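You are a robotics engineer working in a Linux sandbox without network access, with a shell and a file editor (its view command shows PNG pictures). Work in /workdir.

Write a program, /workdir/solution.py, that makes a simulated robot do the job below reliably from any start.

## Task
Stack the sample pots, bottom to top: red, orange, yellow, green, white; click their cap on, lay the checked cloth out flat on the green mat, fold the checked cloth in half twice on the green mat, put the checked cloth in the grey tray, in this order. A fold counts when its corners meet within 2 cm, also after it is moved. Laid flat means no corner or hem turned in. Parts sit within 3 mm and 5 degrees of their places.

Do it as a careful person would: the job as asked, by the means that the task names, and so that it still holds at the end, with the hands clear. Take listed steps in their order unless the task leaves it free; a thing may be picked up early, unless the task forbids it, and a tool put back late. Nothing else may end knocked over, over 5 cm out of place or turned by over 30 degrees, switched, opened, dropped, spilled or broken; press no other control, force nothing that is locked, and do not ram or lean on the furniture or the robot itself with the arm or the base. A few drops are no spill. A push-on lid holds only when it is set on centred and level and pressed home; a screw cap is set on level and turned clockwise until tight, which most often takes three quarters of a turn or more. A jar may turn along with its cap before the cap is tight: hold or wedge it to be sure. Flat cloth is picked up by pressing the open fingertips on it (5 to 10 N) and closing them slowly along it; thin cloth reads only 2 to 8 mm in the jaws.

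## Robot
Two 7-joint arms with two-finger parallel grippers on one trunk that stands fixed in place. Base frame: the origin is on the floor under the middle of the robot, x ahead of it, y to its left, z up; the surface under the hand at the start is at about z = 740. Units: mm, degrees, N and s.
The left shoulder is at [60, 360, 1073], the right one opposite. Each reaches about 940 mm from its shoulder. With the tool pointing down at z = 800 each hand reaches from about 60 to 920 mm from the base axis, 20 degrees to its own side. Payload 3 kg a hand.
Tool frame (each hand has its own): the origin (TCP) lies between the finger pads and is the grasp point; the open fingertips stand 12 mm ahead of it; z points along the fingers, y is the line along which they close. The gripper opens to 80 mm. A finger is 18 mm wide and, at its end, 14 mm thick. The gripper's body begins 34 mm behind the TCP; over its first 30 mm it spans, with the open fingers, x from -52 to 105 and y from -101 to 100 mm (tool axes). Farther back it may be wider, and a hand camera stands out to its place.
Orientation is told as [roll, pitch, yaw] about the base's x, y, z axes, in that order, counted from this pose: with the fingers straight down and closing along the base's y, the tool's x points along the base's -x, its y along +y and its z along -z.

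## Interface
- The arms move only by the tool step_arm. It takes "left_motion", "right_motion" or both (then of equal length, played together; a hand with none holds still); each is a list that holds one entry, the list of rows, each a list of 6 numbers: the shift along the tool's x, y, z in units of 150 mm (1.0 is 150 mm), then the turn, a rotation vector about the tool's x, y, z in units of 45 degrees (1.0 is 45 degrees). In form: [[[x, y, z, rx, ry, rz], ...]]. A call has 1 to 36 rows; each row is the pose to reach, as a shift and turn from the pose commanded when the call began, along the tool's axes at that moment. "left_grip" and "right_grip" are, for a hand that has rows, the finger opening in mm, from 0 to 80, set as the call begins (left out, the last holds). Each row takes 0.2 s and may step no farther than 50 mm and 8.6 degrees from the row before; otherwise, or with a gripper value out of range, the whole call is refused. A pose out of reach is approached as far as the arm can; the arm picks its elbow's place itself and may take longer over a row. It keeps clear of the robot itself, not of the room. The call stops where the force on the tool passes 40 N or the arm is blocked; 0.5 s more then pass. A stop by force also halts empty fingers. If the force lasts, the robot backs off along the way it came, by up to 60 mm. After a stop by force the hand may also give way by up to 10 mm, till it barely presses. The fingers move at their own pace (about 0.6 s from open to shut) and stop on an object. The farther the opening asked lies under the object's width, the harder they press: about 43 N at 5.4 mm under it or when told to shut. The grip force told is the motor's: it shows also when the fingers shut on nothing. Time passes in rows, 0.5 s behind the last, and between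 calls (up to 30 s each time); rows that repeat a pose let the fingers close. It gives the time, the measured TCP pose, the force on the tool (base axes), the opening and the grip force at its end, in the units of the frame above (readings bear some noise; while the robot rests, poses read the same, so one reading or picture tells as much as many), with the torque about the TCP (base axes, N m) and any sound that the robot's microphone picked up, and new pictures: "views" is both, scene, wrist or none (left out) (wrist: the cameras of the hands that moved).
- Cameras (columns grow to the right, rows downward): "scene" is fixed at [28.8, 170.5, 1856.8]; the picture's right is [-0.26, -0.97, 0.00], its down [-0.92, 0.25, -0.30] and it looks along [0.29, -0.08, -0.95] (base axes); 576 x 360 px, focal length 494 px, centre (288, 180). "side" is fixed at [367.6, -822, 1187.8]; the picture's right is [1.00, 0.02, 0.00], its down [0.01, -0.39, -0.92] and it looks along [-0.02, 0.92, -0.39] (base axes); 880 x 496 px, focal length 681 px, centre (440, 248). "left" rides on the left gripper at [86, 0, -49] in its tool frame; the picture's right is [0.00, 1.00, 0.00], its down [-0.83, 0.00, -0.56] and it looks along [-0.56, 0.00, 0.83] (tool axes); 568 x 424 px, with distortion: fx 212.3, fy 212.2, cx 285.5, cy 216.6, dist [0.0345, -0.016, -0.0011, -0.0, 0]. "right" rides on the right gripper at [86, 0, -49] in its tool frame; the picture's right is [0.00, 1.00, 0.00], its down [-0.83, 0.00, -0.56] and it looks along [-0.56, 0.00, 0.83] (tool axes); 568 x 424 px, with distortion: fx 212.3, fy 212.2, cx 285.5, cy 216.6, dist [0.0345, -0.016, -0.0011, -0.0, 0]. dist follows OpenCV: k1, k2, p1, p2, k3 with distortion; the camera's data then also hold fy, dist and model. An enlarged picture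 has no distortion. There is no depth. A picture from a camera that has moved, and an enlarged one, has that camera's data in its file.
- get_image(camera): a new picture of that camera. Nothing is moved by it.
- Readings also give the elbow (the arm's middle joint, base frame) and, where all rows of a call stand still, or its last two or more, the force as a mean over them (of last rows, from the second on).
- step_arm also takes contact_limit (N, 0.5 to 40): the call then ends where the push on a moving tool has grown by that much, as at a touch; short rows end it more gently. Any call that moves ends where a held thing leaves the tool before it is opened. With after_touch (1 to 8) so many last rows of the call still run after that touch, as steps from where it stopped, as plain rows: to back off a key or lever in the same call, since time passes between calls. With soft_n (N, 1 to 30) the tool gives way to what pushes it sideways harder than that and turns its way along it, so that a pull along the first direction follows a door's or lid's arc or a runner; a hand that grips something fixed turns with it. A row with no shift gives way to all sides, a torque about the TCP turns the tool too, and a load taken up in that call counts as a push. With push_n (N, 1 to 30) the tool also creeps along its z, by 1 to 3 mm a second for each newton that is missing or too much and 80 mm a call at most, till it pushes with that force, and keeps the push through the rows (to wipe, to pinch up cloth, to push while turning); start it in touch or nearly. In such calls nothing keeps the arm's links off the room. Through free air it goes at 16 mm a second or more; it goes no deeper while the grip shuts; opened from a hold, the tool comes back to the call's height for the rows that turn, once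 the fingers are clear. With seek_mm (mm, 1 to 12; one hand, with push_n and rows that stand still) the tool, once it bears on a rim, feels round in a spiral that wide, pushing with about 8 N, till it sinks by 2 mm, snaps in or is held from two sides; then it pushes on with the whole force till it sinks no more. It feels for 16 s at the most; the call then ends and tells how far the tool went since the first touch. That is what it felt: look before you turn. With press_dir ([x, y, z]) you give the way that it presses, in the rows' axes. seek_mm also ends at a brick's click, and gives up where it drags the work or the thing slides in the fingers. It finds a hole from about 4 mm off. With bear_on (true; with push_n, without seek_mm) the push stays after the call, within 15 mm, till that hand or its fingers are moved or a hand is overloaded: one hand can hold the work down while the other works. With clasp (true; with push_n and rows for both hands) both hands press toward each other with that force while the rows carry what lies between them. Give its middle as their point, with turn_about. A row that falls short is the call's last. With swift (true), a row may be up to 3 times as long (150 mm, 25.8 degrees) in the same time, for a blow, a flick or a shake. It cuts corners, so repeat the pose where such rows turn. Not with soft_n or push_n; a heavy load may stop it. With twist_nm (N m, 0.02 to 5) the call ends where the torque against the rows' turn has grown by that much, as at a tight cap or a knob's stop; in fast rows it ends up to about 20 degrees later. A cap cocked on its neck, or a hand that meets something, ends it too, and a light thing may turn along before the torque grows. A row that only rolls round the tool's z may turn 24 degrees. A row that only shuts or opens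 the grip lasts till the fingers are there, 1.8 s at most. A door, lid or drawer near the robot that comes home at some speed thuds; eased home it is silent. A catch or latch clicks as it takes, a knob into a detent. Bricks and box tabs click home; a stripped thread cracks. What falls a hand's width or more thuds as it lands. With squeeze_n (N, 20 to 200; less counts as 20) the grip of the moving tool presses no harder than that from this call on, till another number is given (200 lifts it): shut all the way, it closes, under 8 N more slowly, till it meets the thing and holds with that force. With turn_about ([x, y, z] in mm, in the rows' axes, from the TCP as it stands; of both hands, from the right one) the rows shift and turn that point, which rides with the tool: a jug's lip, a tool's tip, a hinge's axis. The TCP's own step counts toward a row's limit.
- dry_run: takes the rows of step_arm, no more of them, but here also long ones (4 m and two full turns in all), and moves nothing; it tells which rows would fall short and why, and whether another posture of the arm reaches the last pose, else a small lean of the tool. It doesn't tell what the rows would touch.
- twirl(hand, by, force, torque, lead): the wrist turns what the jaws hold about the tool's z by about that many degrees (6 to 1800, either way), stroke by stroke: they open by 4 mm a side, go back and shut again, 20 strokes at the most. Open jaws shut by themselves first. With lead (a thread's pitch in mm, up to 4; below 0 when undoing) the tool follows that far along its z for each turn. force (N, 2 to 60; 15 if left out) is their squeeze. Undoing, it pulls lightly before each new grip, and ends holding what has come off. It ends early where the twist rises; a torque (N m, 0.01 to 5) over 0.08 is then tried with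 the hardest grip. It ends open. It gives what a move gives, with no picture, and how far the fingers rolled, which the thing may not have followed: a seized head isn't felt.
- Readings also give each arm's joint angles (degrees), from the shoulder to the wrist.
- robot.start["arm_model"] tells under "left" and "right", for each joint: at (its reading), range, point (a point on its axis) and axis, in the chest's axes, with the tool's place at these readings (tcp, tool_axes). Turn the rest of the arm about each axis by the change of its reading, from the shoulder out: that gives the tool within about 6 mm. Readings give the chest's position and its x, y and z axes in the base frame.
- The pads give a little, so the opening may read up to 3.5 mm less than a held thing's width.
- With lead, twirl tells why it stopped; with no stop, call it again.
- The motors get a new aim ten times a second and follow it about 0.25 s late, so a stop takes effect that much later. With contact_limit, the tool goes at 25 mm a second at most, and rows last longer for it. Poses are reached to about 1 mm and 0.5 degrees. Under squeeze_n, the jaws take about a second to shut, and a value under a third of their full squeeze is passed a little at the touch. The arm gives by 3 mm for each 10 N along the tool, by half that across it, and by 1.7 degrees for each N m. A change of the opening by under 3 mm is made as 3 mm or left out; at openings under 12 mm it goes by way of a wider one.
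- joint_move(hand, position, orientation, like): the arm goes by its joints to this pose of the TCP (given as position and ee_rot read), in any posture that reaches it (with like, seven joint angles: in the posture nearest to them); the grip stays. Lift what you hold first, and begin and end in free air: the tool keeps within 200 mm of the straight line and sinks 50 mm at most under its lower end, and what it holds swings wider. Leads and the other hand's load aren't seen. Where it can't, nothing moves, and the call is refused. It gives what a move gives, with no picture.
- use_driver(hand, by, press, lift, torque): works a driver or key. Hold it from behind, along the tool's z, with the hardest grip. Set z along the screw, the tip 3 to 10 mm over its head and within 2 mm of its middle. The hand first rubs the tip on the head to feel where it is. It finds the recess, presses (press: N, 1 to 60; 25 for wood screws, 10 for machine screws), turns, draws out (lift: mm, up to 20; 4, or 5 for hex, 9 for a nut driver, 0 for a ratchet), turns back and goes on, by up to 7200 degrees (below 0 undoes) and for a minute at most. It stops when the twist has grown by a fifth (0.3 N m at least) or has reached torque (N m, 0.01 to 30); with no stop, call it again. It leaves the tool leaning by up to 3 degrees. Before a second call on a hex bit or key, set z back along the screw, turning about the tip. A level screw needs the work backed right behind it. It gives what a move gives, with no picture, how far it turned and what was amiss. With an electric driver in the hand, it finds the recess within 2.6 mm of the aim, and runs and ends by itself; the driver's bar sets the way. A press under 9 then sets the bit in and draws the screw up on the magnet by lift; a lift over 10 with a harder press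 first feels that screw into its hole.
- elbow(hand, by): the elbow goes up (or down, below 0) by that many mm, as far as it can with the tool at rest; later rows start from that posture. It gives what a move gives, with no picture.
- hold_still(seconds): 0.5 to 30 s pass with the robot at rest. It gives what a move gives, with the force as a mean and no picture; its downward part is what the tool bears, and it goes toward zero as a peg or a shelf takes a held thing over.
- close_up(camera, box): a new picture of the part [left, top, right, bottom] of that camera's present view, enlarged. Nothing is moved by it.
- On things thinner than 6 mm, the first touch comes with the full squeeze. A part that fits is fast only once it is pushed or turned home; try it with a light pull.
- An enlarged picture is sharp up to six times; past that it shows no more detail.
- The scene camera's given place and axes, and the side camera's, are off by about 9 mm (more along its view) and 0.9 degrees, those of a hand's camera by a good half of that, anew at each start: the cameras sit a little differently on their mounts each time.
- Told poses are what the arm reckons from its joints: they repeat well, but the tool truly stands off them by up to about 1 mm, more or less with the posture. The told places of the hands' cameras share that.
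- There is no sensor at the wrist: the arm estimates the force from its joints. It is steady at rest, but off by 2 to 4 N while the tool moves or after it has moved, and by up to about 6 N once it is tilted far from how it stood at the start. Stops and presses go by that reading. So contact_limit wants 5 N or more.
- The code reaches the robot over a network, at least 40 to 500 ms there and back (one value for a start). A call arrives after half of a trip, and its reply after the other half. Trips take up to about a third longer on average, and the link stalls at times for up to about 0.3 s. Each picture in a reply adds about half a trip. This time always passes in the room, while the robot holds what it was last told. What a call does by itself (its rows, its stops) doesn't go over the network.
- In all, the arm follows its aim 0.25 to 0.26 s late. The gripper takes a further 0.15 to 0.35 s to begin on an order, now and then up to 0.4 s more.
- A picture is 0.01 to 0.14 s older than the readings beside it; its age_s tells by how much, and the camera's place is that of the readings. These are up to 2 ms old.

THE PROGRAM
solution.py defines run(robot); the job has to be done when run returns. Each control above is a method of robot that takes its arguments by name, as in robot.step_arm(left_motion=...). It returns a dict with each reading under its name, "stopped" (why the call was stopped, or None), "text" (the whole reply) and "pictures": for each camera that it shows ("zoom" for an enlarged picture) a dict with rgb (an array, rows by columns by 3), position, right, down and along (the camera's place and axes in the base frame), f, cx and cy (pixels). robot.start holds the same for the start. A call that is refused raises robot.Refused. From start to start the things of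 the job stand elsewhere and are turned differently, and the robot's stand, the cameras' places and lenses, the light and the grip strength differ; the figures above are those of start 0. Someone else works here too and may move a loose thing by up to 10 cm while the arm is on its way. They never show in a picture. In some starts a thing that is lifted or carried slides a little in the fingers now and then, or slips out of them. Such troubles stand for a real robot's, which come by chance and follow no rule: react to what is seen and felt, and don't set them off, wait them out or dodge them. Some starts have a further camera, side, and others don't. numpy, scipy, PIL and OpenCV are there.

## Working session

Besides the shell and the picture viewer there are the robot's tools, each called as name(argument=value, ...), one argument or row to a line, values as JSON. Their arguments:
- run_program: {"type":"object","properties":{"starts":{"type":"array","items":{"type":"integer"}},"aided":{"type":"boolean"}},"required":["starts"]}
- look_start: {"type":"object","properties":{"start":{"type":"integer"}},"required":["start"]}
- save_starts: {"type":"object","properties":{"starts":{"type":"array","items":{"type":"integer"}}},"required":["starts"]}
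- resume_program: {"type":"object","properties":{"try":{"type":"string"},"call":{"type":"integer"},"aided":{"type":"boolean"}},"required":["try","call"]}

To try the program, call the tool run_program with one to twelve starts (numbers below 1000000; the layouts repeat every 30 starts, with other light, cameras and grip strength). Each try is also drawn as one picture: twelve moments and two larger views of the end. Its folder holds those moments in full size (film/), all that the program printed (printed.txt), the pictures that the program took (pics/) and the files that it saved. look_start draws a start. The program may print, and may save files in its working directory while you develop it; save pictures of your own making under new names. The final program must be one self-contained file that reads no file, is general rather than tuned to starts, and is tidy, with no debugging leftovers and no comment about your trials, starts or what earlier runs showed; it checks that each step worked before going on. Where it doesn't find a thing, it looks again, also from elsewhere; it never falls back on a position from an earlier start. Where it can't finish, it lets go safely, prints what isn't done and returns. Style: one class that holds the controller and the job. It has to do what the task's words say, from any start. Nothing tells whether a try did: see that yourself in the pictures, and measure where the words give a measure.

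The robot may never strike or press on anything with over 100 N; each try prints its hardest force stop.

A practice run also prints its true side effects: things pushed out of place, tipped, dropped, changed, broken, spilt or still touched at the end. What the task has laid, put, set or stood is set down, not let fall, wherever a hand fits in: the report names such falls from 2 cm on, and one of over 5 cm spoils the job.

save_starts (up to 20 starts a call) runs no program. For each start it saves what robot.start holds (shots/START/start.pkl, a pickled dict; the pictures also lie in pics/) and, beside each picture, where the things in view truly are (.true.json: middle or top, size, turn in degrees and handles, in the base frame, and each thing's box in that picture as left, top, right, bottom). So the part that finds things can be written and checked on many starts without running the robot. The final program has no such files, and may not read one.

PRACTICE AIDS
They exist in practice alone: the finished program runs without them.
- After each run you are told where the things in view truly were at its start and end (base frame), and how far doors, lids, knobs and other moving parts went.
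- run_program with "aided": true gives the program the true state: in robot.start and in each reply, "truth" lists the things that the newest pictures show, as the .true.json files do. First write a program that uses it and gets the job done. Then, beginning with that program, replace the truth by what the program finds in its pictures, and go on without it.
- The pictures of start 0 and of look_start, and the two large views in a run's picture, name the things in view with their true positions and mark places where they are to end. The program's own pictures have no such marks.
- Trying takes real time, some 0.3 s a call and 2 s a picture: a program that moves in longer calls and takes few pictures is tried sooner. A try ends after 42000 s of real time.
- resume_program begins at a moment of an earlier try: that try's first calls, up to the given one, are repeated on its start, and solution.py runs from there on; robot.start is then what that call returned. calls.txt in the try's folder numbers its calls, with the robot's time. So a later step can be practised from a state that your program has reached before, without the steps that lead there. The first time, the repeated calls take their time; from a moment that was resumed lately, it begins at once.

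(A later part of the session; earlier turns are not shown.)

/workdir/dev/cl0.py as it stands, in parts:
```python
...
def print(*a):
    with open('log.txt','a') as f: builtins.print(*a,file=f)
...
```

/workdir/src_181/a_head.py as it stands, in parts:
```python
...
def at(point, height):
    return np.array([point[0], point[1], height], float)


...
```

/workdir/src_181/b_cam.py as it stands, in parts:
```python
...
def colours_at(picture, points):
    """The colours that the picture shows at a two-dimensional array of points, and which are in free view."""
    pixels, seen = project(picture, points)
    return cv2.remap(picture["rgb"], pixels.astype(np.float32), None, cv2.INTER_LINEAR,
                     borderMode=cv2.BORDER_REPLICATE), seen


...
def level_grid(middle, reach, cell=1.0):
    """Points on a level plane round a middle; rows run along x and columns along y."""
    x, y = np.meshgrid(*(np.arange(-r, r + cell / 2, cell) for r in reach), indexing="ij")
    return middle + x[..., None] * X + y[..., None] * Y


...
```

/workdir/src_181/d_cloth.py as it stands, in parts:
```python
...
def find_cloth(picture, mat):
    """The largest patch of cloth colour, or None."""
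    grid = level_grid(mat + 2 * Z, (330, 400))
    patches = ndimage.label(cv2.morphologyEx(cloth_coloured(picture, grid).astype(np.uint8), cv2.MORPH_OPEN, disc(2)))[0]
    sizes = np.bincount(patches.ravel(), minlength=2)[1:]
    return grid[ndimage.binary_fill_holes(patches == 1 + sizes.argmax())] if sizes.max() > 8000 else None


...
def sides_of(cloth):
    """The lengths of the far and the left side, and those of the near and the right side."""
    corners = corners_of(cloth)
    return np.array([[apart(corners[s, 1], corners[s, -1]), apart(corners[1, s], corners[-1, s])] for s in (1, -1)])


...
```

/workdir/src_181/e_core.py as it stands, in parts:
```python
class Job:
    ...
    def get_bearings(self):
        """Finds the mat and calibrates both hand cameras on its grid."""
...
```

```bash
cd /workdir && grep -n "SETBACK\|short\|sight\|limit" runs/181_start22/log.txt | cut -c1-220 | head -60
```

```text
15:#23 41.6 sight<add_part r[456.5 -24.8 850.2] [-0.1  0.3 -0.2] F-0.5 o80.0 g0 j3=-10 
16:sight red [0.3 1.  0. ] -0.2
24:short 0.0
27:#34 63.0 sight<add_part r[ 781.7 -252.2  850.8] [  0.    0.  -49.9] F-0.6 o65.8 g0 j3=-20 
28:sight red [-0.9 -0.5  0. ] -0.0
42:#52 103.3 sight<add_part r[ 618.8 -145.6  854.4] [ 0.   0.4 -0.1] F-0.6 o80.0 g0 j3=9 
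43:sight orange [0.2 0.8 0. ] -0.3
49:#59 115.7 sight<add_part r[ 781.1 -252.2  850. ] [  0.    0.1 -49.9] F-1.8 o50.9 g32 j3=-3 
50:sight topmost [-0.2  0.   0. ] -0.3
53:short -0.2
56:#65 126.3 sight<add_part r[ 780.9 -252.6  883.4] [ -0.1   0.2 -49.9] F-1.4 o65.8 g0 j3=-3 
57:sight orange [ 0.8 -1.2  0. ] 0.4
59:#69 132.3 sight<add_part r[ 448.  -229.6  850.3] [-0.1  0.1 -0.2] F-0.3 o80.0 g0 j3=7 
60:sight yellow [-0.1 -0.2  0. ] -0.4
66:#76 145.3 sight<add_part r[ 782.7 -255.5  884. ] [ -0.1  -0.1 -50.1] F-0.4 o51.9 g32 j3=-4 
67:sight topmost [-0.9  0.   0. ] 0.0
70:short -0.1
73:#82 156.0 sight<add_part r[ 781.  -253.7  917.1] [  0.1   0.3 -50.1] F-1.0 o65.8 g0 j3=-4 
74:sight yellow [-0.1 -0.8  0. ] -0.3
76:#86 161.8 sight<add_part r[ 437.5 -121.5  851.3] [ 0.4  0.4 -0.2] F-1.5 o80.0 g0 j3=12 
77:sight green [-0.1 -0.5  0. ] -0.4
80:#90 167.3 take_part<add_part r[ 387.4 -121.6  773.4] [ 0.   0.1 -0.2] F0.0 o51.8 g32 j3=6  stopped in row 1 (right hand): the force on the tool passed its limit at 40 N 
83:#93 174.1 sight<add_part r[ 781.1 -254.8  918.9] [ -0.3   0.  -49.8] F-0.9 o51.8 g0 j3=-4 
84:sight topmost [-0.1  0.   0. ] -0.4
87:SETBACK the part did not come to bear
95:#105 201.9 sight<add_part r[ 437.6 -121.9  850.4] [0.3 0.1 0. ] F-0.3 o79.8 g0 j3=4 
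96:sight green [-0.1 -0.1  0. ] -0.8
102:SETBACK stopped in row 3 (right hand): the held thing left the tool; the commanded pose is now the measured one
109:#122 228.8 survey<locate_parts r[ 716.5 -194.6 1039.8] [ 0.  27.9  0. ] F0.5 o79.6 g0 j3=-8 right hand out of reach, : row 10 (row 10: the arm is stretched; short by 39.0 mm and 0.0 degrees) 
112:SETBACK not all loose pots were found
119:#138 255.9 survey<locate_parts r[ 715.6 -194.3 1039.2] [ 0.  28.2 -0.1] F-0.5 o79.6 g0 j3=-6 right hand out of reach, : row 10 (row 10: the arm is stretched; short by 40.0 mm and 0.0 degrees) 
122:SETBACK not all loose pots were found
129:#154 282.2 survey<locate_parts r[ 717.4 -194.2 1039.8] [ 0.  27.9 -0.1] F0.2 o79.6 g0 j3=-6 right hand out of reach, : row 10 (row 10: the arm is stretched; short by 39.0 mm and 0.0 degrees) 
132:SETBACK not all loose pots were found
139:#170 308.1 survey<locate_parts r[ 716.8 -195.1 1039.9] [ 0.  27.9  0. ] F0.8 o79.6 g0 j3=-9 right hand out of reach, : row 10 (row 10: the arm is stretched; short by 39.0 mm and 0.0 degrees) 
142:SETBACK not all loose pots were found
149:#186 335.8 survey<locate_parts r[ 716.3 -194.8 1040. ] [-0.1 28.1  0. ] F0.7 o79.6 g0 j3=-9 right hand out of reach, : row 10 (row 10: the arm is stretched; short by 39.0 mm and 0.0 degrees) 
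152:SETBACK not all loose pots were found
159:#202 363.9 survey<locate_parts r[ 717.1 -194.3 1039.5] [ 0.  27.8  0.2] F0.5 o79.6 g0 j3=-10 right hand out of reach, : row 10 (row 10: the arm is stretched; short by 39.0 mm and 0.0 degrees) 
162:SETBACK not all loose pots were found
169:#218 390.6 survey<locate_parts r[ 716.8 -195.  1039.3] [ 0.  28.1 -0.2] F-0.6 o79.6 g0 j3=-13 right hand out of reach, : row 10 (row 10: the arm is stretched; short by 38.0 mm and 0.0 degrees) 
172:SETBACK not all loose pots were found
179:#234 417.1 survey<locate_parts r[ 717.5 -195.4 1040. ] [ 0.2 27.8  0.2] F-0.4 o79.6 g0 j3=-12 right hand out of reach, : row 10 (row 10: the arm is stretched; short by 38.0 mm and 0.0 degrees) 
182:SETBACK not all loose pots were found
189:#250 443.1 survey<locate_parts r[ 715.8 -194.5 1039.9] [ 0.  28.1 -0.1] F1.5 o79.6 g0 j3=-16 right hand out of reach, : row 10 (row 10: the arm is stretched; short by 39.0 mm and 0.0 degrees) 
192:SETBACK not all loose pots were found
199:#266 469.2 survey<locate_parts r[ 716.4 -193.9 1039.8] [-0.1 28.  -0.1] F0.2 o79.6 g0 j3=-22 right hand out of reach, : row 10 (row 10: the arm is stretched; short by 39.0 mm and 0.0 degrees) 
202:SETBACK not all loose pots were found
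209:#282 495.6 survey<locate_parts r[ 717.4 -195.7 1039.9] [ 0.3 27.7  0.2] F-0.7 o79.6 g0 j3=-23 right hand out of reach, : row 10 (row 10: the arm is stretched; short by 39.0 mm and 0.0 degrees) 
212:SETBACK not all loose pots were found
220:#299 524.0 survey<locate_parts r[ 717.8 -196.  1040.5] [-0.1 27.6  0. ] F1.2 o79.6 g0 j3=-18 right hand out of reach, : row 10 (row 10: the arm is stretched; short by 5.0 mm and 0.0 degrees) 
223:SETBACK not all loose pots were found
```

```bash
cd /workdir && grep "^cloth" runs/181_start20/log.txt | sed -n '22,50p' | cut -c1-170; echo; grep "^cloth" runs/181_start27/log.txt | sed -n '10,34p' | cut -c1-170; ls runs/181_start20 | grep see_cloth | sed -n '40,70p' | tr '\n' ' '; cat dev/dn.py
```

```text
cloth 1.035 [420 415 356 372] 0.984 [17, 16, 8] 
cloth 1.03 [418 418 354 371] 0.983 [20, 15, 8] 
cloth 1.033 [418 418 353 372] 0.985 [20, 8, 7] 
cloth 1.035 [419 418 353 372] 0.986 [19, 7, 7] 
cloth 1.049 [422 419 348 413] 0.948 [50, 21, 19] 
cloth 1.048 [421 420 347 414] 0.949 [51, 20, 20] 
cloth 1.018 [421 415 360 360] 0.978 [15, 10, 9] 
cloth 1.027 [422 414 360 364] 0.981 [17, 9, 7] 
cloth 1.026 [422 414 361 363] 0.981 [17, 9, 7] 
cloth 1.026 [422 414 361 363] 0.982 [17, 9, 7] 
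cloth 1.048 [421 423 344 416] 0.945 [54, 24, 19] 
cloth 1.048 [421 423 344 417] 0.945 [54, 24, 19] 
cloth 1.029 [422 414 358 369] 0.978 [16, 15, 13] 
cloth 1.028 [422 415 358 368] 0.98 [16, 15, 12] 
cloth 1.03 [422 415 359 368] 0.98 [15, 14, 12] 
cloth 1.031 [422 415 358 368] 0.981 [15, 14, 11] 
cloth 1.035 [421 411 352 404] 0.953 [42, 23, 16] 
cloth 1.036 [421 411 352 403] 0.954 [42, 22, 16] 
cloth 1.035 [422 415 358 368] 0.984 [13, 10, 9] 
cloth 1.043 [421 417 356 370] 0.99 [15, 7, 7] 
cloth 1.043 [421 417 356 371] 0.991 [15, 7, 6] 
cloth 1.043 [422 417 356 372] 0.989 [16, 7, 7] 
cloth 1.049 [421 415 353 404] 0.959 [43, 20, 13] 
cloth 1.049 [421 416 353 405] 0.958 [44, 20, 13] 
cloth 1.031 [422 414 358 368] 0.985 [15, 10, 9] 
cloth 1.038 [421 416 356 369] 0.989 [16, 8, 7] 
cloth 1.039 [421 416 356 369] 0.989 [16, 8, 7] 
cloth 1.038 [422 415 356 369] 0.99 [16, 7, 7] 
cloth 1.054 [421 416 354 407] 0.957 [45, 21, 15] 

cloth 1.012 [420 415 356 352] 0.992 [13, 10, 9] 
cloth 1.017 [420 419 355 351] 0.993 [10, 10, 9] 
cloth 1.018 [419 421 355 352] 0.991 [11, 9, 9] 
cloth 1.004 [417 408 357 357] 0.985 [18, 12, 11] 
cloth 1.006 [417 415 356 355] 0.983 [17, 13, 7] 
cloth 1.014 [417 417 356 355] 0.988 [14, 8, 6] 
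cloth 1.015 [418 418 356 355] 0.988 [13, 8, 6] 
cloth 1.013 [417 418 358 351] 0.989 [12, 9, 5] 
cloth 1.012 [421 410 356 357] 0.989 [13, 11, 11] 
cloth 1.015 [421 412 356 357] 0.989 [12, 12, 11] 
cloth 1.021 [419 420 355 356] 0.99 [13, 11, 9] 
cloth 1.022 [419 422 355 356] 0.989 [13, 11, 7] 
cloth 1.012 [420 413 362 349] 0.988 [17, 10, 9] 
cloth 1.015 [419 417 359 352] 0.988 [17, 10, 6] 
cloth 1.018 [418 418 358 353] 0.991 [14, 9, 6] 
cloth 1.019 [418 418 358 354] 0.99 [14, 8, 6] 
cloth 1.017 [417 419 360 350] 0.991 [15, 9, 6] 
cloth 1.013 [420 413 356 356] 0.989 [14, 11, 9] 
cloth 1.02 [420 417 356 356] 0.989 [13, 10, 10] 
cloth 1.022 [418 422 355 356] 0.989 [12, 11, 7] 
cloth 1.022 [419 421 356 355] 0.989 [12, 11, 8] 
cloth 1.011 [419 408 360 356] 0.987 [16, 9, 8] 
cloth 1.016 [419 414 360 356] 0.986 [16, 9, 6] 
cloth 1.023 [419 418 359 355] 0.99 [13, 8, 6] 
cloth 1.023 [420 418 358 356] 0.989 [13, 8, 5] 
1383_see_cloth.pkl 1401_see_cloth.pkl 1402_see_cloth.pkl 1433_see_cloth.pkl 1434_see_cloth.pkl 1454_see_cloth.pkl 1455_see_cloth.pkl 1486_see_cloth.pkl 1487_see_cloth.pkl 1508_see_cloth.pkl 1509_see_cloth.pkl 1527_see_cloth.pkl 1528_see_cloth.pkl 1546_see_cloth.pkl 1547_see_cloth.pkl 1578_see_cloth.pkl 1579_see_cloth.pkl 1581_see_cloth.pkl 1582_see_cloth.pkl 1613_see_cloth.pkl 1614_see_cloth.pkl 1634_see_cloth.pkl 1635_see_cloth.pkl 1649_see_cloth.pkl 164_see_cloth.pkl 1650_see_cloth.pkl 165_see_cloth.pkl 1660_see_cloth.pkl 1661_see_cloth.pkl 1692_see_cloth.pkl 1693_see_cloth.pkl import sys,re
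for d in sys.argv[1:]:
    out=[];act=''
    for l in open(d+'/log.txt'):
        if l.startswith('#'): n=int(l.split()[0][1:])
        if l.startswith('DO '):
            act=l.split()[1]
            if act=='fold_lengthwise': out.append('F1')
        m=re.match(r'cloth ([\d.]+) \[(.*?)\] [\d.]+ \[(.*?)\]',l)
        if m and float(m.group(1))>0.9 and act in('lay','flip','smooth','drag'): out.append(f"{act[:2]}{n+2 if act in('lay','flip') else ''}:{m.group(3).split(',')[0]}")
    print(d[5:].replace('start',''),*out)
```

```bash
cd /workdir && sed -n '29,41p;76,112p' runs/181_start22/log.txt | cut -c1-200; grep -n -B8 -A6 "SETBACK" runs/181_start28/log.txt | head -40 | cut -c1-180;  grep -n -B6 -A3 "SETBACK" runs/181_start29/log.txt | head -12 | cut -c1-180
```

```text
#36 66.9 survey<locate_parts r[ 474.5 -123.  1040.2] [-0.3 27.9  0. ] F2.3 o80.0 g0 j3=-8 
#38 71.7 take_posture<bring_out r[ 474.5 -123.5 1040.3] [-0.1 28.1 -0.1] F-0.6 o80.0 g0 j3=98 
#39 75.4 take_part<bring_out r[ 289.5 -235.7  797.2] [-0.1 17.9  0.1] F2.0 o63.9 g0 j3=103 
#40 77.5 take_part<bring_out r[ 289.4 -234.9  772. ] [-0.1 17.9  0.1] F2.1 o63.9 g0 j3=118 
#41 79.4 take_part<bring_out r[ 289.2 -234.9  772. ] [-0.1 17.9  0.2] F1.1 o50.9 g32 j3=118 
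#42 80.9 take_part<bring_out r[ 290.1 -236.   824.2] [-0.1 17.9  0.1] F-1.7 o50.9 g32 j3=84 
#43 83.7 set_in_tray<bring_out r[ 571.5 -144.9  823.8] [-0.1 17.9  0.2] F1.2 o50.9 g32 j3=127 
#44 89.8 set_in_tray<bring_out r[ 571.6 -144.8  775.9] [-0.1 17.9  0.2] F1.2 o50.9 g32 j3=130 stopped in row 27 (right hand): 
#45 91.5 release_part<set_in_tray r[ 571.6 -144.8  775.9] [-0.1 17.9  0.1] F0.9 o65.8 g0 j3=130 
#46 92.8 release_part<set_in_tray r[ 570.6 -144.6  825.6] [-0.1 17.8  0.1] F-0.2 o65.8 g0 j3=126 
#47 95.1 survey<locate_parts r[ 474.9 -123.7 1039.8] [ 0.2 27.6  0. ] F0.0 o80.0 g0 j3=102 
#48 98.7 take_posture<untwist r[ 475.3 -123.3 1039.4] [ 0.2 27.5 -0.2] F1.1 o80.0 g0 j3=16 
#50 101.1 survey<locate_parts r[ 655.1 -163.9 1040.6] [-0.2 28.3  0.1] F-0.2 o80.0 g0 j3=12 
#86 161.8 sight<add_part r[ 437.5 -121.5  851.3] [ 0.4  0.4 -0.2] F-1.5 o80.0 g0 j3=12 
sight green [-0.1 -0.5  0. ] -0.4
#88 164.0 take_part<add_part r[ 386.4 -122.5  798.9] [ 0.3  0.4 -0.2] F-0.2 o63.9 g0 j3=10 
#89 166.2 take_part<add_part r[ 387.3 -121.6  773.5] [ 0.4  0.4 -0.2] F0.3 o63.9 g0 j3=7 
#90 167.3 take_part<add_part r[ 387.4 -121.6  773.4] [ 0.   0.1 -0.2] F0.0 o51.8 g32 j3=6  stopped in row 1 (right hand): the force on the tool passed its limit at 40 N 
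#91 168.8 take_part<add_part r[ 387.5 -122.2  826.2] [ 0.   0.  -0.2] F-2.7 o51.8 g0 j3=11 
#92 173.0 carry_part<add_part r[ 748.8 -216.6  927. ] [ -0.4   0.  -49.8] F-1.5 o51.8 g0 j3=-4 
#93 174.1 sight<add_part r[ 781.1 -254.8  918.9] [ -0.3   0.  -49.8] F-0.9 o51.8 g0 j3=-4 
sight topmost [-0.1  0.   0. ] -0.4
#95 176.3 lower_part<add_part r[ 748.6 -216.7  894.5] [ -0.3  -0.1 -49.8] F-0.3 o51.8 g0 j3=-4 
#96 180.8 lower_part<add_part r[ 750.  -216.   868.1] [ -0.3  -0.1 -49.8] F0.7 o51.8 g0 j3=-4 
SETBACK the part did not come to bear
#97 182.0 set_aside<stack_pots r[ 749.9 -215.9  898. ] [ -0.3  -0.1 -49.8] F-2.5 o51.8 g0 j3=-4 
#98 183.5 set_aside<stack_pots r[ 660.8 -181.   898.1] [ -0.2  -0.2 -49.9] F-0.7 o51.8 g0 j3=-4 
#99 185.2 set_in_tray<set_aside r[ 571.2 -146.9  824.3] [ -0.2  -0.2 -49.8] F-1.6 o51.8 g0 j3=-2 
#100 193.1 set_in_tray<set_aside r[ 571.2 -146.6  756.5] [ -0.2  -0.1 -49.8] F0.3 o51.8 g0 j3=-2  stopped in row 35 (right hand): 
#101 194.8 release_part<set_in_tray r[ 571.2 -146.6  756.5] [ -0.2  -0.1 -49.8] F0.3 o65.8 g0 j3=-2 
#102 196.1 release_part<set_in_tray r[ 571.  -146.7  806.2] [ -0.3  -0.1 -49.8] F-1.5 o65.8 g0 j3=-2 
#103 199.7 survey<locate_parts r[ 475.4 -125.  1040.2] [ 0.  27.9 -0.3] F0.2 o79.8 g0 j3=1 
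#105 201.9 sight<add_part r[ 437.6 -121.9  850.4] [0.3 0.1 0. ] F-0.3 o79.8 g0 j3=4 
sight green [-0.1 -0.1  0. ] -0.8
#107 204.1 take_part<add_part r[ 386.5 -121.8  797.7] [ 0.3 -0.4  0. ] F-0.2 o63.8 g0 j3=4 
#108 206.2 take_part<add_part r[ 386.9 -121.6  771.4] [ 0.3 -0.4  0. ] F-0.2 o63.8 g0 j3=2 
#109 208.1 take_part<add_part r[ 386.9 -121.7  771.4] [ 0.3 -0.4 -0.2] F-0.5 o51.8 g32 j3=2 
#110 209.6 take_part<add_part r[ 386.7 -121.5  823.6] [ 0.3 -0.4 -0.3] F-1.3 o51.8 g32 j3=5 
#111 211.2 carry_part<add_part r[ 465.8 -151.6  823.6] [  0.2   0.  -15.9] F-0.5 o0.0 g23 j3=0  stopped in row 3 (right hand): the held thing left the tool
SETBACK stopped in row 3 (right hand): the held thing left the tool; the commanded pose is now the measured one
#112 213.1 release_part<set_aside r[ 465.8 -151.7  823.6] [  0.2   0.  -15.9] F-1.0 o65.7 g0 j3=0 
#113 214.4 release_part<set_aside r[ 466.  -152.   873.8] [  0.2   0.  -15.9] F-2.6 o65.7 g0 j3=0 
#114 216.8 survey<locate_parts r[ 475.3 -124.3 1040.4] [ 0.  28.   0.1] F-0.2 o79.6 g0 j3=-1 
#116 219.2 survey<locate_parts r[ 655.8 -164.8 1040.2] [ 0. 28.  0.] F0.0 o79.6 g0 j3=-4 
#118 222.2 survey<locate_parts r[ 455.7   76.  1039.2] [-0.3 27.9 -0.1] F0.8 o79.6 g0 j3=6 
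#120 225.0 survey<locate_parts r[ 395.1 -194.2 1040.3] [ 0.2 27.9  0. ] F0.7 o79.6 g0 j3=-2 
#122 228.8 survey<locate_parts r[ 716.5 -194.6 1039.8] [ 0.  27.9  0. ] F0.5 o79.6 g0 j3=-8 right hand out of reach, : row 10 (row 10: the arm is stretched; short by 39.0 mm and 0.0 degrees) 
#124 231.0 stand_up_pot<add_part r[ 624.  -146.6 1000.3] [-0.1 27.9  0. ] F1.5 o65.7 g0 j3=-11 
#126 234.9 stand_up_pot<add_part r[ 511.4 -249.8  999.8] [ 0.1 27.8  0. ] F0.8 o65.7 g0 j3=-14 
SETBACK not all loose pots were found
74-sight yellow [ 0.6 -0.1  0. ] 0.1
75-#84 182.2 survey<locate_parts r[ 476.9 -126.  1040.3] [-0.2 27.7  0. ] F3.4 o80.1 g0 j3=10 
76-#86 185.1 sight<add_part r[ 448.3 -100.5  850.7] [-0.3  0.2  0. ] F3.8 o80.1 g0 j3=11 
77-sight green [-0.5  0.2  0. ] -0.3
78-#88 187.9 take_part<add_part r[ 397.8 -100.9  797.6] [-0.3  0.2 -0.1] F4.1 o63.9 g0 j3=9 
79-#89 190.2 take_part<add_part r[ 398.2 -101.7  771.9] [-0.3  0.2  0. ] F2.2 o63.9 g0 j3=7 
80-#90 192.4 take_part<add_part r[ 398.  -101.8  771.8] [-0.3  0.2  0. ] F2.3 o51.3 g21 j3=7 
81-#91 194.1 take_part<add_part r[ 397.7 -101.8  819.4] [-0.2  0.1  0. ] F2.9 o31.8 g0 j3=11 stopped in row 4 (right hand): the held thing left the tool
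82:SETBACK stopped in row 4 (right hand): the held thing left the tool; the commanded pose is now the measured one
83-#92 196.5 release_part<set_aside r[ 397.7 -101.9  819.4] [-0.2  0.1  0. ] F1.9 o65.8 g0 j3=11 
84-#93 198.1 release_part<set_aside r[ 397.4 -101.6  869.3] [-0.2  0.1 -0.1] F2.2 o65.8 g0 j3=14 
85-#94 200.6 survey<locate_parts r[ 477.7 -125.3 1040.4] [ 0.2 28.   0.2] F3.3 o79.7 g0 j3=5 
86-#96 203.5 sight<add_part r[ 449.3 -101.6  850.1] [-0.1  0.1 -0.2] F1.2 o79.7 g0 j3=7 
87-sight green [-0.  -0.4  0. ] -0.6
88-#98 206.2 take_part<add_part r[ 398.7 -101.6  797.8] [-0.1  0.  -0.2] F4.5 o63.8 g0 j3=6 
--
124-#134 281.9 take_part<add_part r[ 315.3 -116.5  759.8] [ 0.   0.1 -0.2] F4.0 o50.7 g21 j3=2 
125-#135 283.8 take_part<add_part r[ 315.2 -117.5  811.4] [ 0.   0.2 -0.2] F1.9 o50.7 g21 j3=16 
126-#136 289.1 carry_part<add_part r[ 753.1 -212.5  972.4] [  0.    0.  -49.7] F2.5 o50.3 g20 j3=-2 
127-#137 290.4 sight<add_part r[ 784.6 -253.1  986.1] [ -0.1   0.1 -50.2] F0.0 o50.3 g21 j3=-2 
128-sight topmost [-0.1  0.2  0. ] -0.3
129-#139 293.2 lower_part<add_part r[ 753.4 -215.1  947.4] [  0.    0.1 -50.1] F4.4 o50.3 g20 j3=-2 
130-#140 296.6 lower_part<add_part r[ 753.4 -214.6  937.2] [ -0.1   0.1 -50.1] F4.0 o50.3 g20 j3=-2 stopped in row 12 (right hand): 
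131-short 7.6
132:SETBACK the cap part did not sink into its seat
133-#141 297.9 set_aside<stack_pots r[ 753.3 -214.7  966.6] [ -0.1   0.1 -50.1] F2.3 o50.3 g21 j3=-2 
134-#142 299.9 set_aside<stack_pots r[ 662.5 -180.2  966.6] [ -0.1   0.1 -50.1] F3.8 o50.3 g20 j3=-1 
135-#143 302.1 set_in_tray<set_aside r[ 573.5 -145.8  822.9] [ -0.1   0.1 -50.1] F2.9 o50.3 g20 j3=0 
136-#144 308.7 set_in_tray<set_aside r[ 573.6 -146.   769.8] [ -0.1   0.1 -50.1] F2.7 o50.3 g20 j3=0 stopped in row 29 (right hand): 
137-#145 310.7 release_part<set_in_tray r[ 573.5 -146.1  769.7] [ -0.1   0.1 -50.1] F2.7 o66.5 g0 j3=0 
138-#146 312.3 release_part<set_in_tray r[ 573.6 -146.   819. ] [ -0.1   0.1 -50.1] F2.6 o66.5 g0 j3=0 
92-#101 177.9 survey<locate_parts r[ 476.8 -227.1 1040. ] [ 0.1 27.8  0. ] F-0.4 o80.0 g0 j3=21 
93-#103 180.4 sight<add_part r[ 356.5 -105.4  849.8] [-0.4  0.  -0.3] F1.4 o80.0 g0 j3=35 
94-sight white [-0.1  0.3  0. ] 0.0
95-#105 182.5 take_part<add_part r[ 306.5 -104.7  797.8] [-0.2  0.  -0.2] F0.8 o63.8 g0 j3=26 
96-#106 184.6 take_part<add_part r[ 306.2 -105.2  772.4] [-0.2  0.  -0.2] F0.7 o63.8 g0 j3=16 
97-#107 186.6 take_part<add_part r[ 306.2 -105.4  772.4] [-0.2  0.  -0.2] F1.0 o0.0 g22 j3=16 
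98:SETBACK the white part is not in the jaws
99-#108 188.5 release_part<set_aside r[ 306.2 -105.4  772.4] [-0.2  0.  -0.2] F0.6 o65.7 g0 j3=16 
100-#109 189.8 release_part<set_aside r[ 306.8 -105.7  822.6] [-0.1  0.1 -0.2] F-0.9 o65.7 g0 j3=40 
101-#110 192.7 survey<locate_parts r[ 477.2 -227.1 1040.5] [ 0.  28.   0.1] F-0.7 o79.8 g0 j3=16 
--
899-#890 1610.2 carry<cast l[ 497.9  100.6 1069.8] [ -0.1   0.1 -29.9] F-1.4 o2.3 g20 j3=43 
```

```bash
cd /workdir && cat > dev/mv.py <<'E'
# usage: mv.py out run:call ... : rectified cloth views with mask outline
import sys,glob,pickle
exec(''.join(open(f).read() for f in sorted(glob.glob('/workdir/src/[a-d]_*.py'))))
def load(spec,kind='see_cloth'):
    run,n=spec.split(':'); num=lambda f:int(f.split('/')[-1].split('_')[0])
    f=max((f for f in glob.glob(f'/workdir/runs/{run}/*{kind}.pkl') if num(f)<=int(n)),key=num); return pickle.load(open(f,'rb'))
if __name__=='__main__':
  tiles=[]
  for s in sys.argv[2:]:
    pic,_,mat,_=load(s); c=find_cloth(pic,mat); mid=at(c.mean(0).round(),742); g=level_grid(mid,(240,260),0.7); rgb=colours_at(pic,g)[0].copy()
    m=(cKDTree(c[:,:2]).query(g[...,:2],distance_upper_bound=1)[0]<0.9).astype(np.uint8)
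    cv2.drawContours(rgb,cv2.findContours(m,cv2.RETR_LIST,cv2.CHAIN_APPROX_NONE)[0],-1,(0,255,255),1)
    tiles.append(rgb[::-1,::-1,::-1])
  cv2.imwrite(sys.argv[1],np.vstack([np.hstack(tiles[i:i+2]) for i in range(0,len(tiles),2)]))
E
python3 dev/mv.py pics/m.png 181_start20:557 181_start20:592 181_start27:380 181_start27:549
```

```text
(no output)
```

View /workdir/pics/m.png

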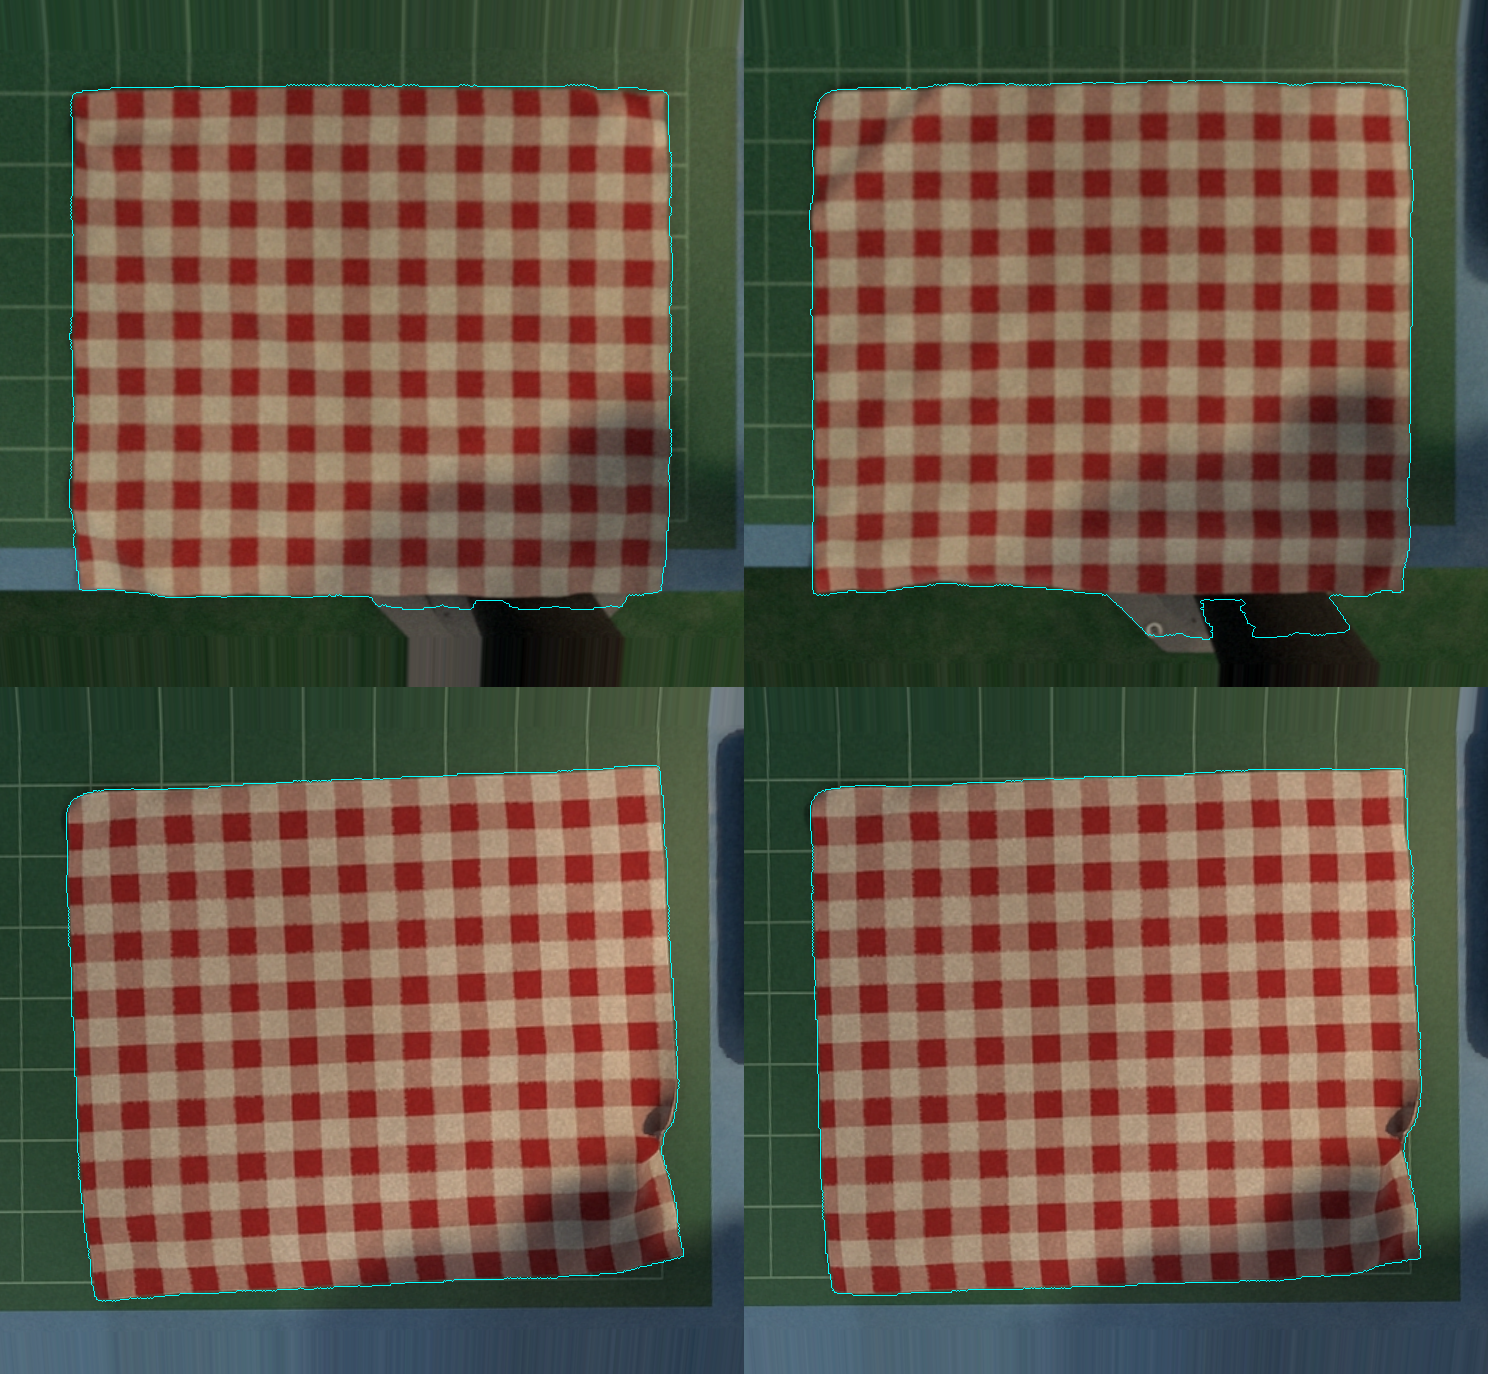

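```bash
cd /workdir && for d in runs/*; do [ -f $d/log.txt ] && grep -m1 "STATE j.mat" $d/log.txt | sed -E "s/STATE j.mat=np.array\(\[([0-9.]+), ([0-9.]+).*/${d##*start} \1 \2/"; done | python3 -c "
import sys,collections
D=collections.defaultdict(set)
for l in sys.stdin:
    s,x,y=l.split(); D[int(s)%30].add((round(float(x)/25)*25,round(float(y)/25)*25))
for k in sorted(D): print(k,D[k],end='; ')
"; echo; grep -n "[^0-9.]\(2[0-9][0-9]\|3[0-9][0-9]\|4[0-9][0-9]\|5[0-9][0-9]\|6[0-9][0-9]\|7[0-9][0-9]\)\b" src/e_core.py src/g_spread.py src/h_fold.py | cut -c1-190
```

```text
0 {(500, 300)}; 1 {(500, 300)}; 2 {(500, 300)}; 3 {(500, 200)}; 4 {(500, 300)}; 5 {(500, 300)}; 6 {(500, 300)}; 7 {(500, 400)}; 8 {(500, 350)}; 9 {(500, 350)}; 10 {(500, 200)}; 11 {(500, 400)}; 12 {(500, 300)}; 13 {(500, 300)}; 14 {(500, 300)}; 15 {(500, 200)}; 16 {(500, 300)}; 17 {(500, 250)}; 18 {(500, 300)}; 19 {(500, 400)}; 20 {(550, 300)}; 21 {(500, 300)}; 22 {(500, 300)}; 23 {(500, 300)}; 24 {(500, 300)}; 25 {(500, 200)}; 26 {(500, 300)}; 27 {(500, 300)}; 28 {(500, 300)}; 29 {(500, 200)}; 
src/e_core.py:78:        cramped = np.clip(325 - apart(point - WRIST * axes[:, 2], SHOULDER[hand]), 0, 80)
src/e_core.py:104:        aside = at((500, -330), 1080), tool()
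src/e_core.py:105:        for y in (300, 450, 150):
src/e_core.py:106:            self.travel({"left": (at((580, y), 1130), tool(0, 24)), "right": aside}, grip=80)
src/e_core.py:113:        stations = {"left": [(120, 0, 260, tool(0, 30)), (80, 60, 160, tool(70)), (80, 0, 160, tool()),
src/e_core.py:115:                    "right": [(-20, -220, 240, tool(40, 25)), (-50, -200, 160, tool(120)),
src/e_core.py:116:                              (-20, -200, 160, tool(-30))]}
src/e_core.py:133:        return self.mat + ([0, 250, 310] if hand == "left" else [-20, -480, 310]), tool()
src/g_spread.py:16:        for station in ([62, 0, 390], [120, -150, 390]):
src/g_spread.py:40:        self.set_grip([hand], self.opening(hand) + 4, squeeze_n=200, pressing=True)
src/g_spread.py:57:            softness = np.interp(apart(point, SHOULDER[hand]), [300, 420, 570, 800], [0.6, 1, 1, 1.4])
src/g_spread.py:87:        self.hover({hand: pose[:2] for hand, pose in poses.items()}, grip=bite + GAP, squeeze_n=200)
src/g_spread.py:135:            ways = self.abreast(260 if len(holding) > 1 else 180, axes, [(390, 300, 0), (560, 45, 0)])
src/g_spread.py:145:        axes = tool(nearest_turn(bearing(outward), bearing(out), 90), np.interp(apart(out, 0 * X), [320, 420], [20, 0]))
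src/g_spread.py:160:        self.hover({"left": pose(100, 0)}, grip=32, squeeze_n=200)
src/g_spread.py:164:        height = self.place("left")[2] - pose(24, 0)[0][2] - np.interp(apart(tip, SHOULDER["left"]), [270, 400], [1, 1.5])
src/g_spread.py:188:        return np.clip(270, max(self.mat[1] - 62, self.tray[0][1] + TRAY[1] / 2 + LONG / 2 + 52), self.mat[1] + 50)
src/g_spread.py:196:            excesses = [0, 310 - reach, (420 - reach) / 7, apart(wrist, SHOULDER[hand]) - 770, abs(skew) / 3,
src/g_spread.py:199:                excesses.append(240 - apart(point, self.place(holder)))
src/g_spread.py:209:            off_hem = abs(nearest_turn(bearing(self.place(holder) - point) - bearing(inward), 0, 360)) - 45
src/g_spread.py:221:        tip, way = self.mat + [-105, -235, 0], heading(53)
src/g_spread.py:232:            self.travel({"right": (self.mat + [20, -230, 290], tool(0, 15))})
src/g_spread.py:253:        axes = {**axes, "right": pointed(axes["right"], Y, np.degrees(max(0, self.lane - 275) / WRIST))}
src/g_spread.py:259:        span = np.clip(apart(*map(self.place, HANDS)), 290, min(widest, 460)) - 20
src/g_spread.py:260:        self.carry(self.abreast(span, axes, [(540, 210, 0), (420, 440, 0)]), step=35)
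src/g_spread.py:261:        self.move(self.abreast(widest, axes, [(420, 440, 0)]), step=3, contact_limit=6)
src/g_spread.py:268:            (100, top, 0), (190, top, 7), (280, top, 14), (370, top, 20), (280, top - 50, 15), (120, 50, 0), (45, 32, 0))]
src/g_spread.py:295:        hang = np.interp(self.span, [SHORT - 10, SHORT + 10, LONG + 10, LONG + 50], [LONG, SHORT, SHORT, 290])
src/g_spread.py:296:        self.fling(self.span - 25, axes, hang, 290)
src/g_spread.py:301:    def lay_by_hem(self, corners, hem=305):
src/g_spread.py:335:        if outside(tip, *self.tray) < 36 or apart(tip, SHOULDER["right"]) > 795:
src/g_spread.py:337:            self.drag(cloth, lie_of(cloth)[0] + at((635, self.lane - LONG / 2 + 10), tip[2]) - tip)
src/g_spread.py:344:        self.travel({hand: (middle + [45, 215 * side, 325], pointed(tool(0, 15), -side * Y, 15))
src/h_fold.py:6:            self.hover(poses, grip=width, squeeze_n=200)
src/h_fold.py:10:            self.move({hand: (point + 6 * Z, axes) for hand, (point, axes) in shut.items()}, squeeze_n=200)
src/h_fold.py:60:        self.carry(through((400, hang + 30, 25), (beyond, hang + 20, 45), (beyond, hang - 55, 45)), step=25, rest=2)
src/h_fold.py:78:        goal = at((495, self.lane - 20), TABLE)
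src/h_fold.py:94:                            at((490, max(self.by_tray[1], 150)), TABLE))
src/h_fold.py:99:        return at((self.tray[0][0] - 170, max(self.tray[0][1] + 272, self.mat[1] - 168)), TABLE)
src/h_fold.py:121:        self.carry({"right": lift + over_tray((225, 72))}, step=15)
src/h_fold.py:129:        for station in ([-25, 100, 290], [60, -20, 300]):
src/h_fold.py:162:        return (measures(cloth, (190, 160), (226, 200), 0.35) and self.corners_meet(cloth, 14)
src/h_fold.py:171:        lane = at((490, self.lane), TABLE)
```

```bash
cd /workdir && python3 - <<'E'
import sys; sys.path.insert(0,'dev')
from mv import *
t=[]
for s in ('181_start20:5','181_start27:5'):
    pic,_,mat,_=load(s,'get_bearings') if 0 else pickle.load(open(sorted(glob.glob(f"runs/{s.split(':')[0]}/00*get_bearings.pkl"))[0],'rb'))
    g=level_grid(np.array([500,150,740.]),(400,600),1.6); rgb=colours_at(pic,g)[0].copy()
    for x in (200,250,300): rgb[int((x-100)/1.6),::6]=(255,255,0)
    t.append(rgb[::-1,::-1,::-1])
a=np.hstack(t)
t=[]
for s in ('181_start22:116','181_start22:120','181_start22:122'):
    pic,_,mat,_=load(s,'locate_parts'); t.append(cv2.resize(pic['rgb'][...,::-1],(500,371)))
b=np.hstack(t); b=np.pad(b,((0,0),(0,a.shape[1]-b.shape[1]),(0,0)))
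cv2.imwrite('pics/m.png',np.vstack([a,b]))
E
```

```text
(no output)
```

View /workdir/pics/m.png

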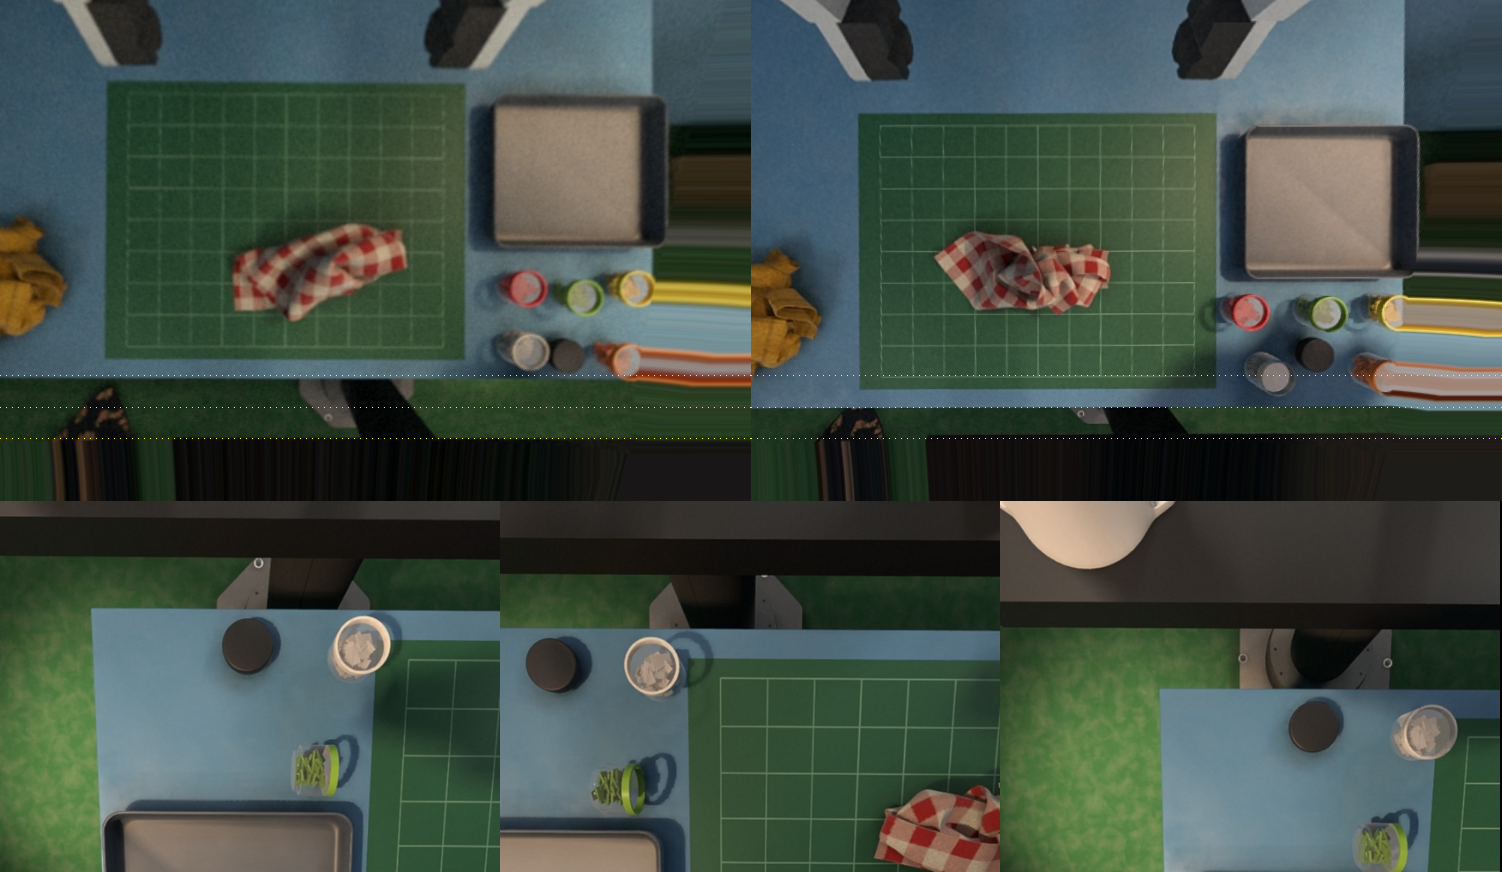

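```bash
cd /workdir && python3 - <<'E'
import sys; sys.path.insert(0,'dev')
from mv import *
t=[]
for s in '24:572 28:966 29:509 29:820 29:1418 29:1780 28:460 24:1028 24:1041 24:1075 28:1552 29:2134'.split():
    pic,_,mat,_=load('181_start'+s); c=find_cloth(pic,mat if pic['position'][1]>100 else mat+[75,-440,4]); g=level_grid(at(c.mean(0),748),(135,135) if s!='28:460' else (225,225),.75 if s!='28:460' else 1.25); rgb=colours_at(pic,g)[0][::-1,::-1,::-1].copy()
    rgb=np.clip(rgb*1.35,0,255).astype(np.uint8); cv2.putText(rgb,s,(3,14),0,.5,(255,255,255)); t.append(rgb); print(s,sides_of(c).T.ravel().round())
cv2.imwrite('pics/m.png',np.vstack([np.hstack(t[i:i+4]) for i in range(0,12,4)]))
E
for d in runs/181_*; do echo $d; awk '/^DO fold_second/{f=1} f&&/^(drawn|jaws)/{printf "%s ",$0} f&&/^cloth/{print "\n   ",$0; f=0}' $d/log.txt | sed 's/drawn //g'; done
```

```text
24:572 [211. 209. 364. 360.]
28:966 [210. 210. 363. 357.]
29:509 [211. 210. 362. 360.]
29:820 [211. 210. 362. 360.]
29:1418 [212. 209. 359. 359.]
29:1780 [213. 210. 358. 361.]
28:460 [420. 414. 356. 355.]
24:1028 [211. 216. 187. 185.]
24:1041 [211. 216. 186. 185.]
24:1075 [250. 253. 225. 248.]
28:1552 [253. 249. 223. 246.]
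29:2134 [264. 276. 202. 197.]
runs/181_start20
runs/181_start21
[15.2 11.7] [18.1 15.2] [22.3 19.1] [27.2 22.5] [32.7 26.3] [37.3 28.9] jaws 6.0 4.2 
    cloth 0.268 [210 214 185 182] 0.993 [7, 3, 3] 
runs/181_start22
runs/181_start23
[15.6 13.9] [19.6 18. ] [22.6 21. ] [26.8 24.7] [30.7 27.3] [33.  29.7] jaws 5.0 3.1 
    cloth 0.269 [210 213 188 182] 0.993 [8, 3, 3] 
runs/181_start24
[8.4 9.4] [11.7 13.9] [16.9 18.2] [22.8 20.9] [27.9 25. ] [32.2 28.2] [38.5 29.4] jaws 4.9 3.4 
    cloth 0.277 [211 217 193 184] 0.992 [9, 6, 3] 
[13.2  9.7] [17.3 15.8] [19.8 19.7] [23. 24.] [25.4 27.3] [26.4 30.2] jaws 4.6 3.4 
    cloth 0.273 [210 216 186 185] 0.997 [8, 4, 3] 
runs/181_start25
[ 6.5 11.5] [17.7 14.5] [19.2 17.5] [27.1 20.7] [30.6 23.3] [32.9 26.4] [35.1 28.9] jaws 5.3 3.8 
    cloth 0.267 [212 211 183 182] 0.997 [4, 3, 2] 
runs/181_start26
[15.1 12. ] [20.2 16.2] [24.3 20.2] [29.2 23.3] [33.2 26.4] [36.6 28.6] jaws 5.4 4.3 
    cloth 0.268 [211 214 185 181] 0.993 [8, 4, 2] 
runs/181_start27
runs/181_start28
[ 8.2 12.6] [11.3 15.1] [14.8 17.1] [18.3 20. ] [21.1 23.5] [22.5 27.2] [25.5 32.2] jaws 4.4 2.6 
    cloth 0.276 [212 217 199 180] 0.979 [19, 11, 4] 
[8.7 8.4] [13.4 14.7] [17.  18.9] [20.1 22.5] [22.6 25. ] [24.2 27.8] [24.4 29.6] jaws 6.0 4.4 
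    cloth 0.267 [209 212 186 182] 0.995 [7, 3, 3] 
runs/181_start29
[ 7.8 12.5] [11.8 14.9] [14.3 18.1] [17.4 21.3] [20.4 24.1] [21.9 27.1] [26.9 31.1] jaws 3.4 2.1 
    cloth 0.287 [211 214 214 185] 0.977 [19, 9, 4] 
[13.2 14.3] [17.9 18.2] [20.9 21.5] [24.6 26.2] [27.7 30.1] [31.3 33.5] jaws 4.0 3.2 
    cloth 0.288 [210 225 213 182] 0.967 [32, 3, 2] 
[ 3.7 14.2] [13.6 17.4] [22.8 19.7] [25.8 23.5] [29.5 27.7] [32.6 31.7] [31.9 34.4] jaws 4.9 3.6 
    cloth 0.283 [210 225 207 179] 0.972 [26, 4, 2] 
[15.  13.4] [18.4 17.9] [22.5 22.3] [26.8 25.2] [30.9 29.8] [34.2 32. ] jaws 4.8 3.6 
    cloth 0.271 [211 214 188 182] 0.996 [6, 3, 2] 
[15.8 16. ] [19.6 19.6] [23.8 22.9] [28.4 26.4] [32.  29.3] [34.4 30.7] jaws 5.1 4.2 
    cloth 0.272 [211 214 189 182] 0.996 [8, 3, 2] 
```

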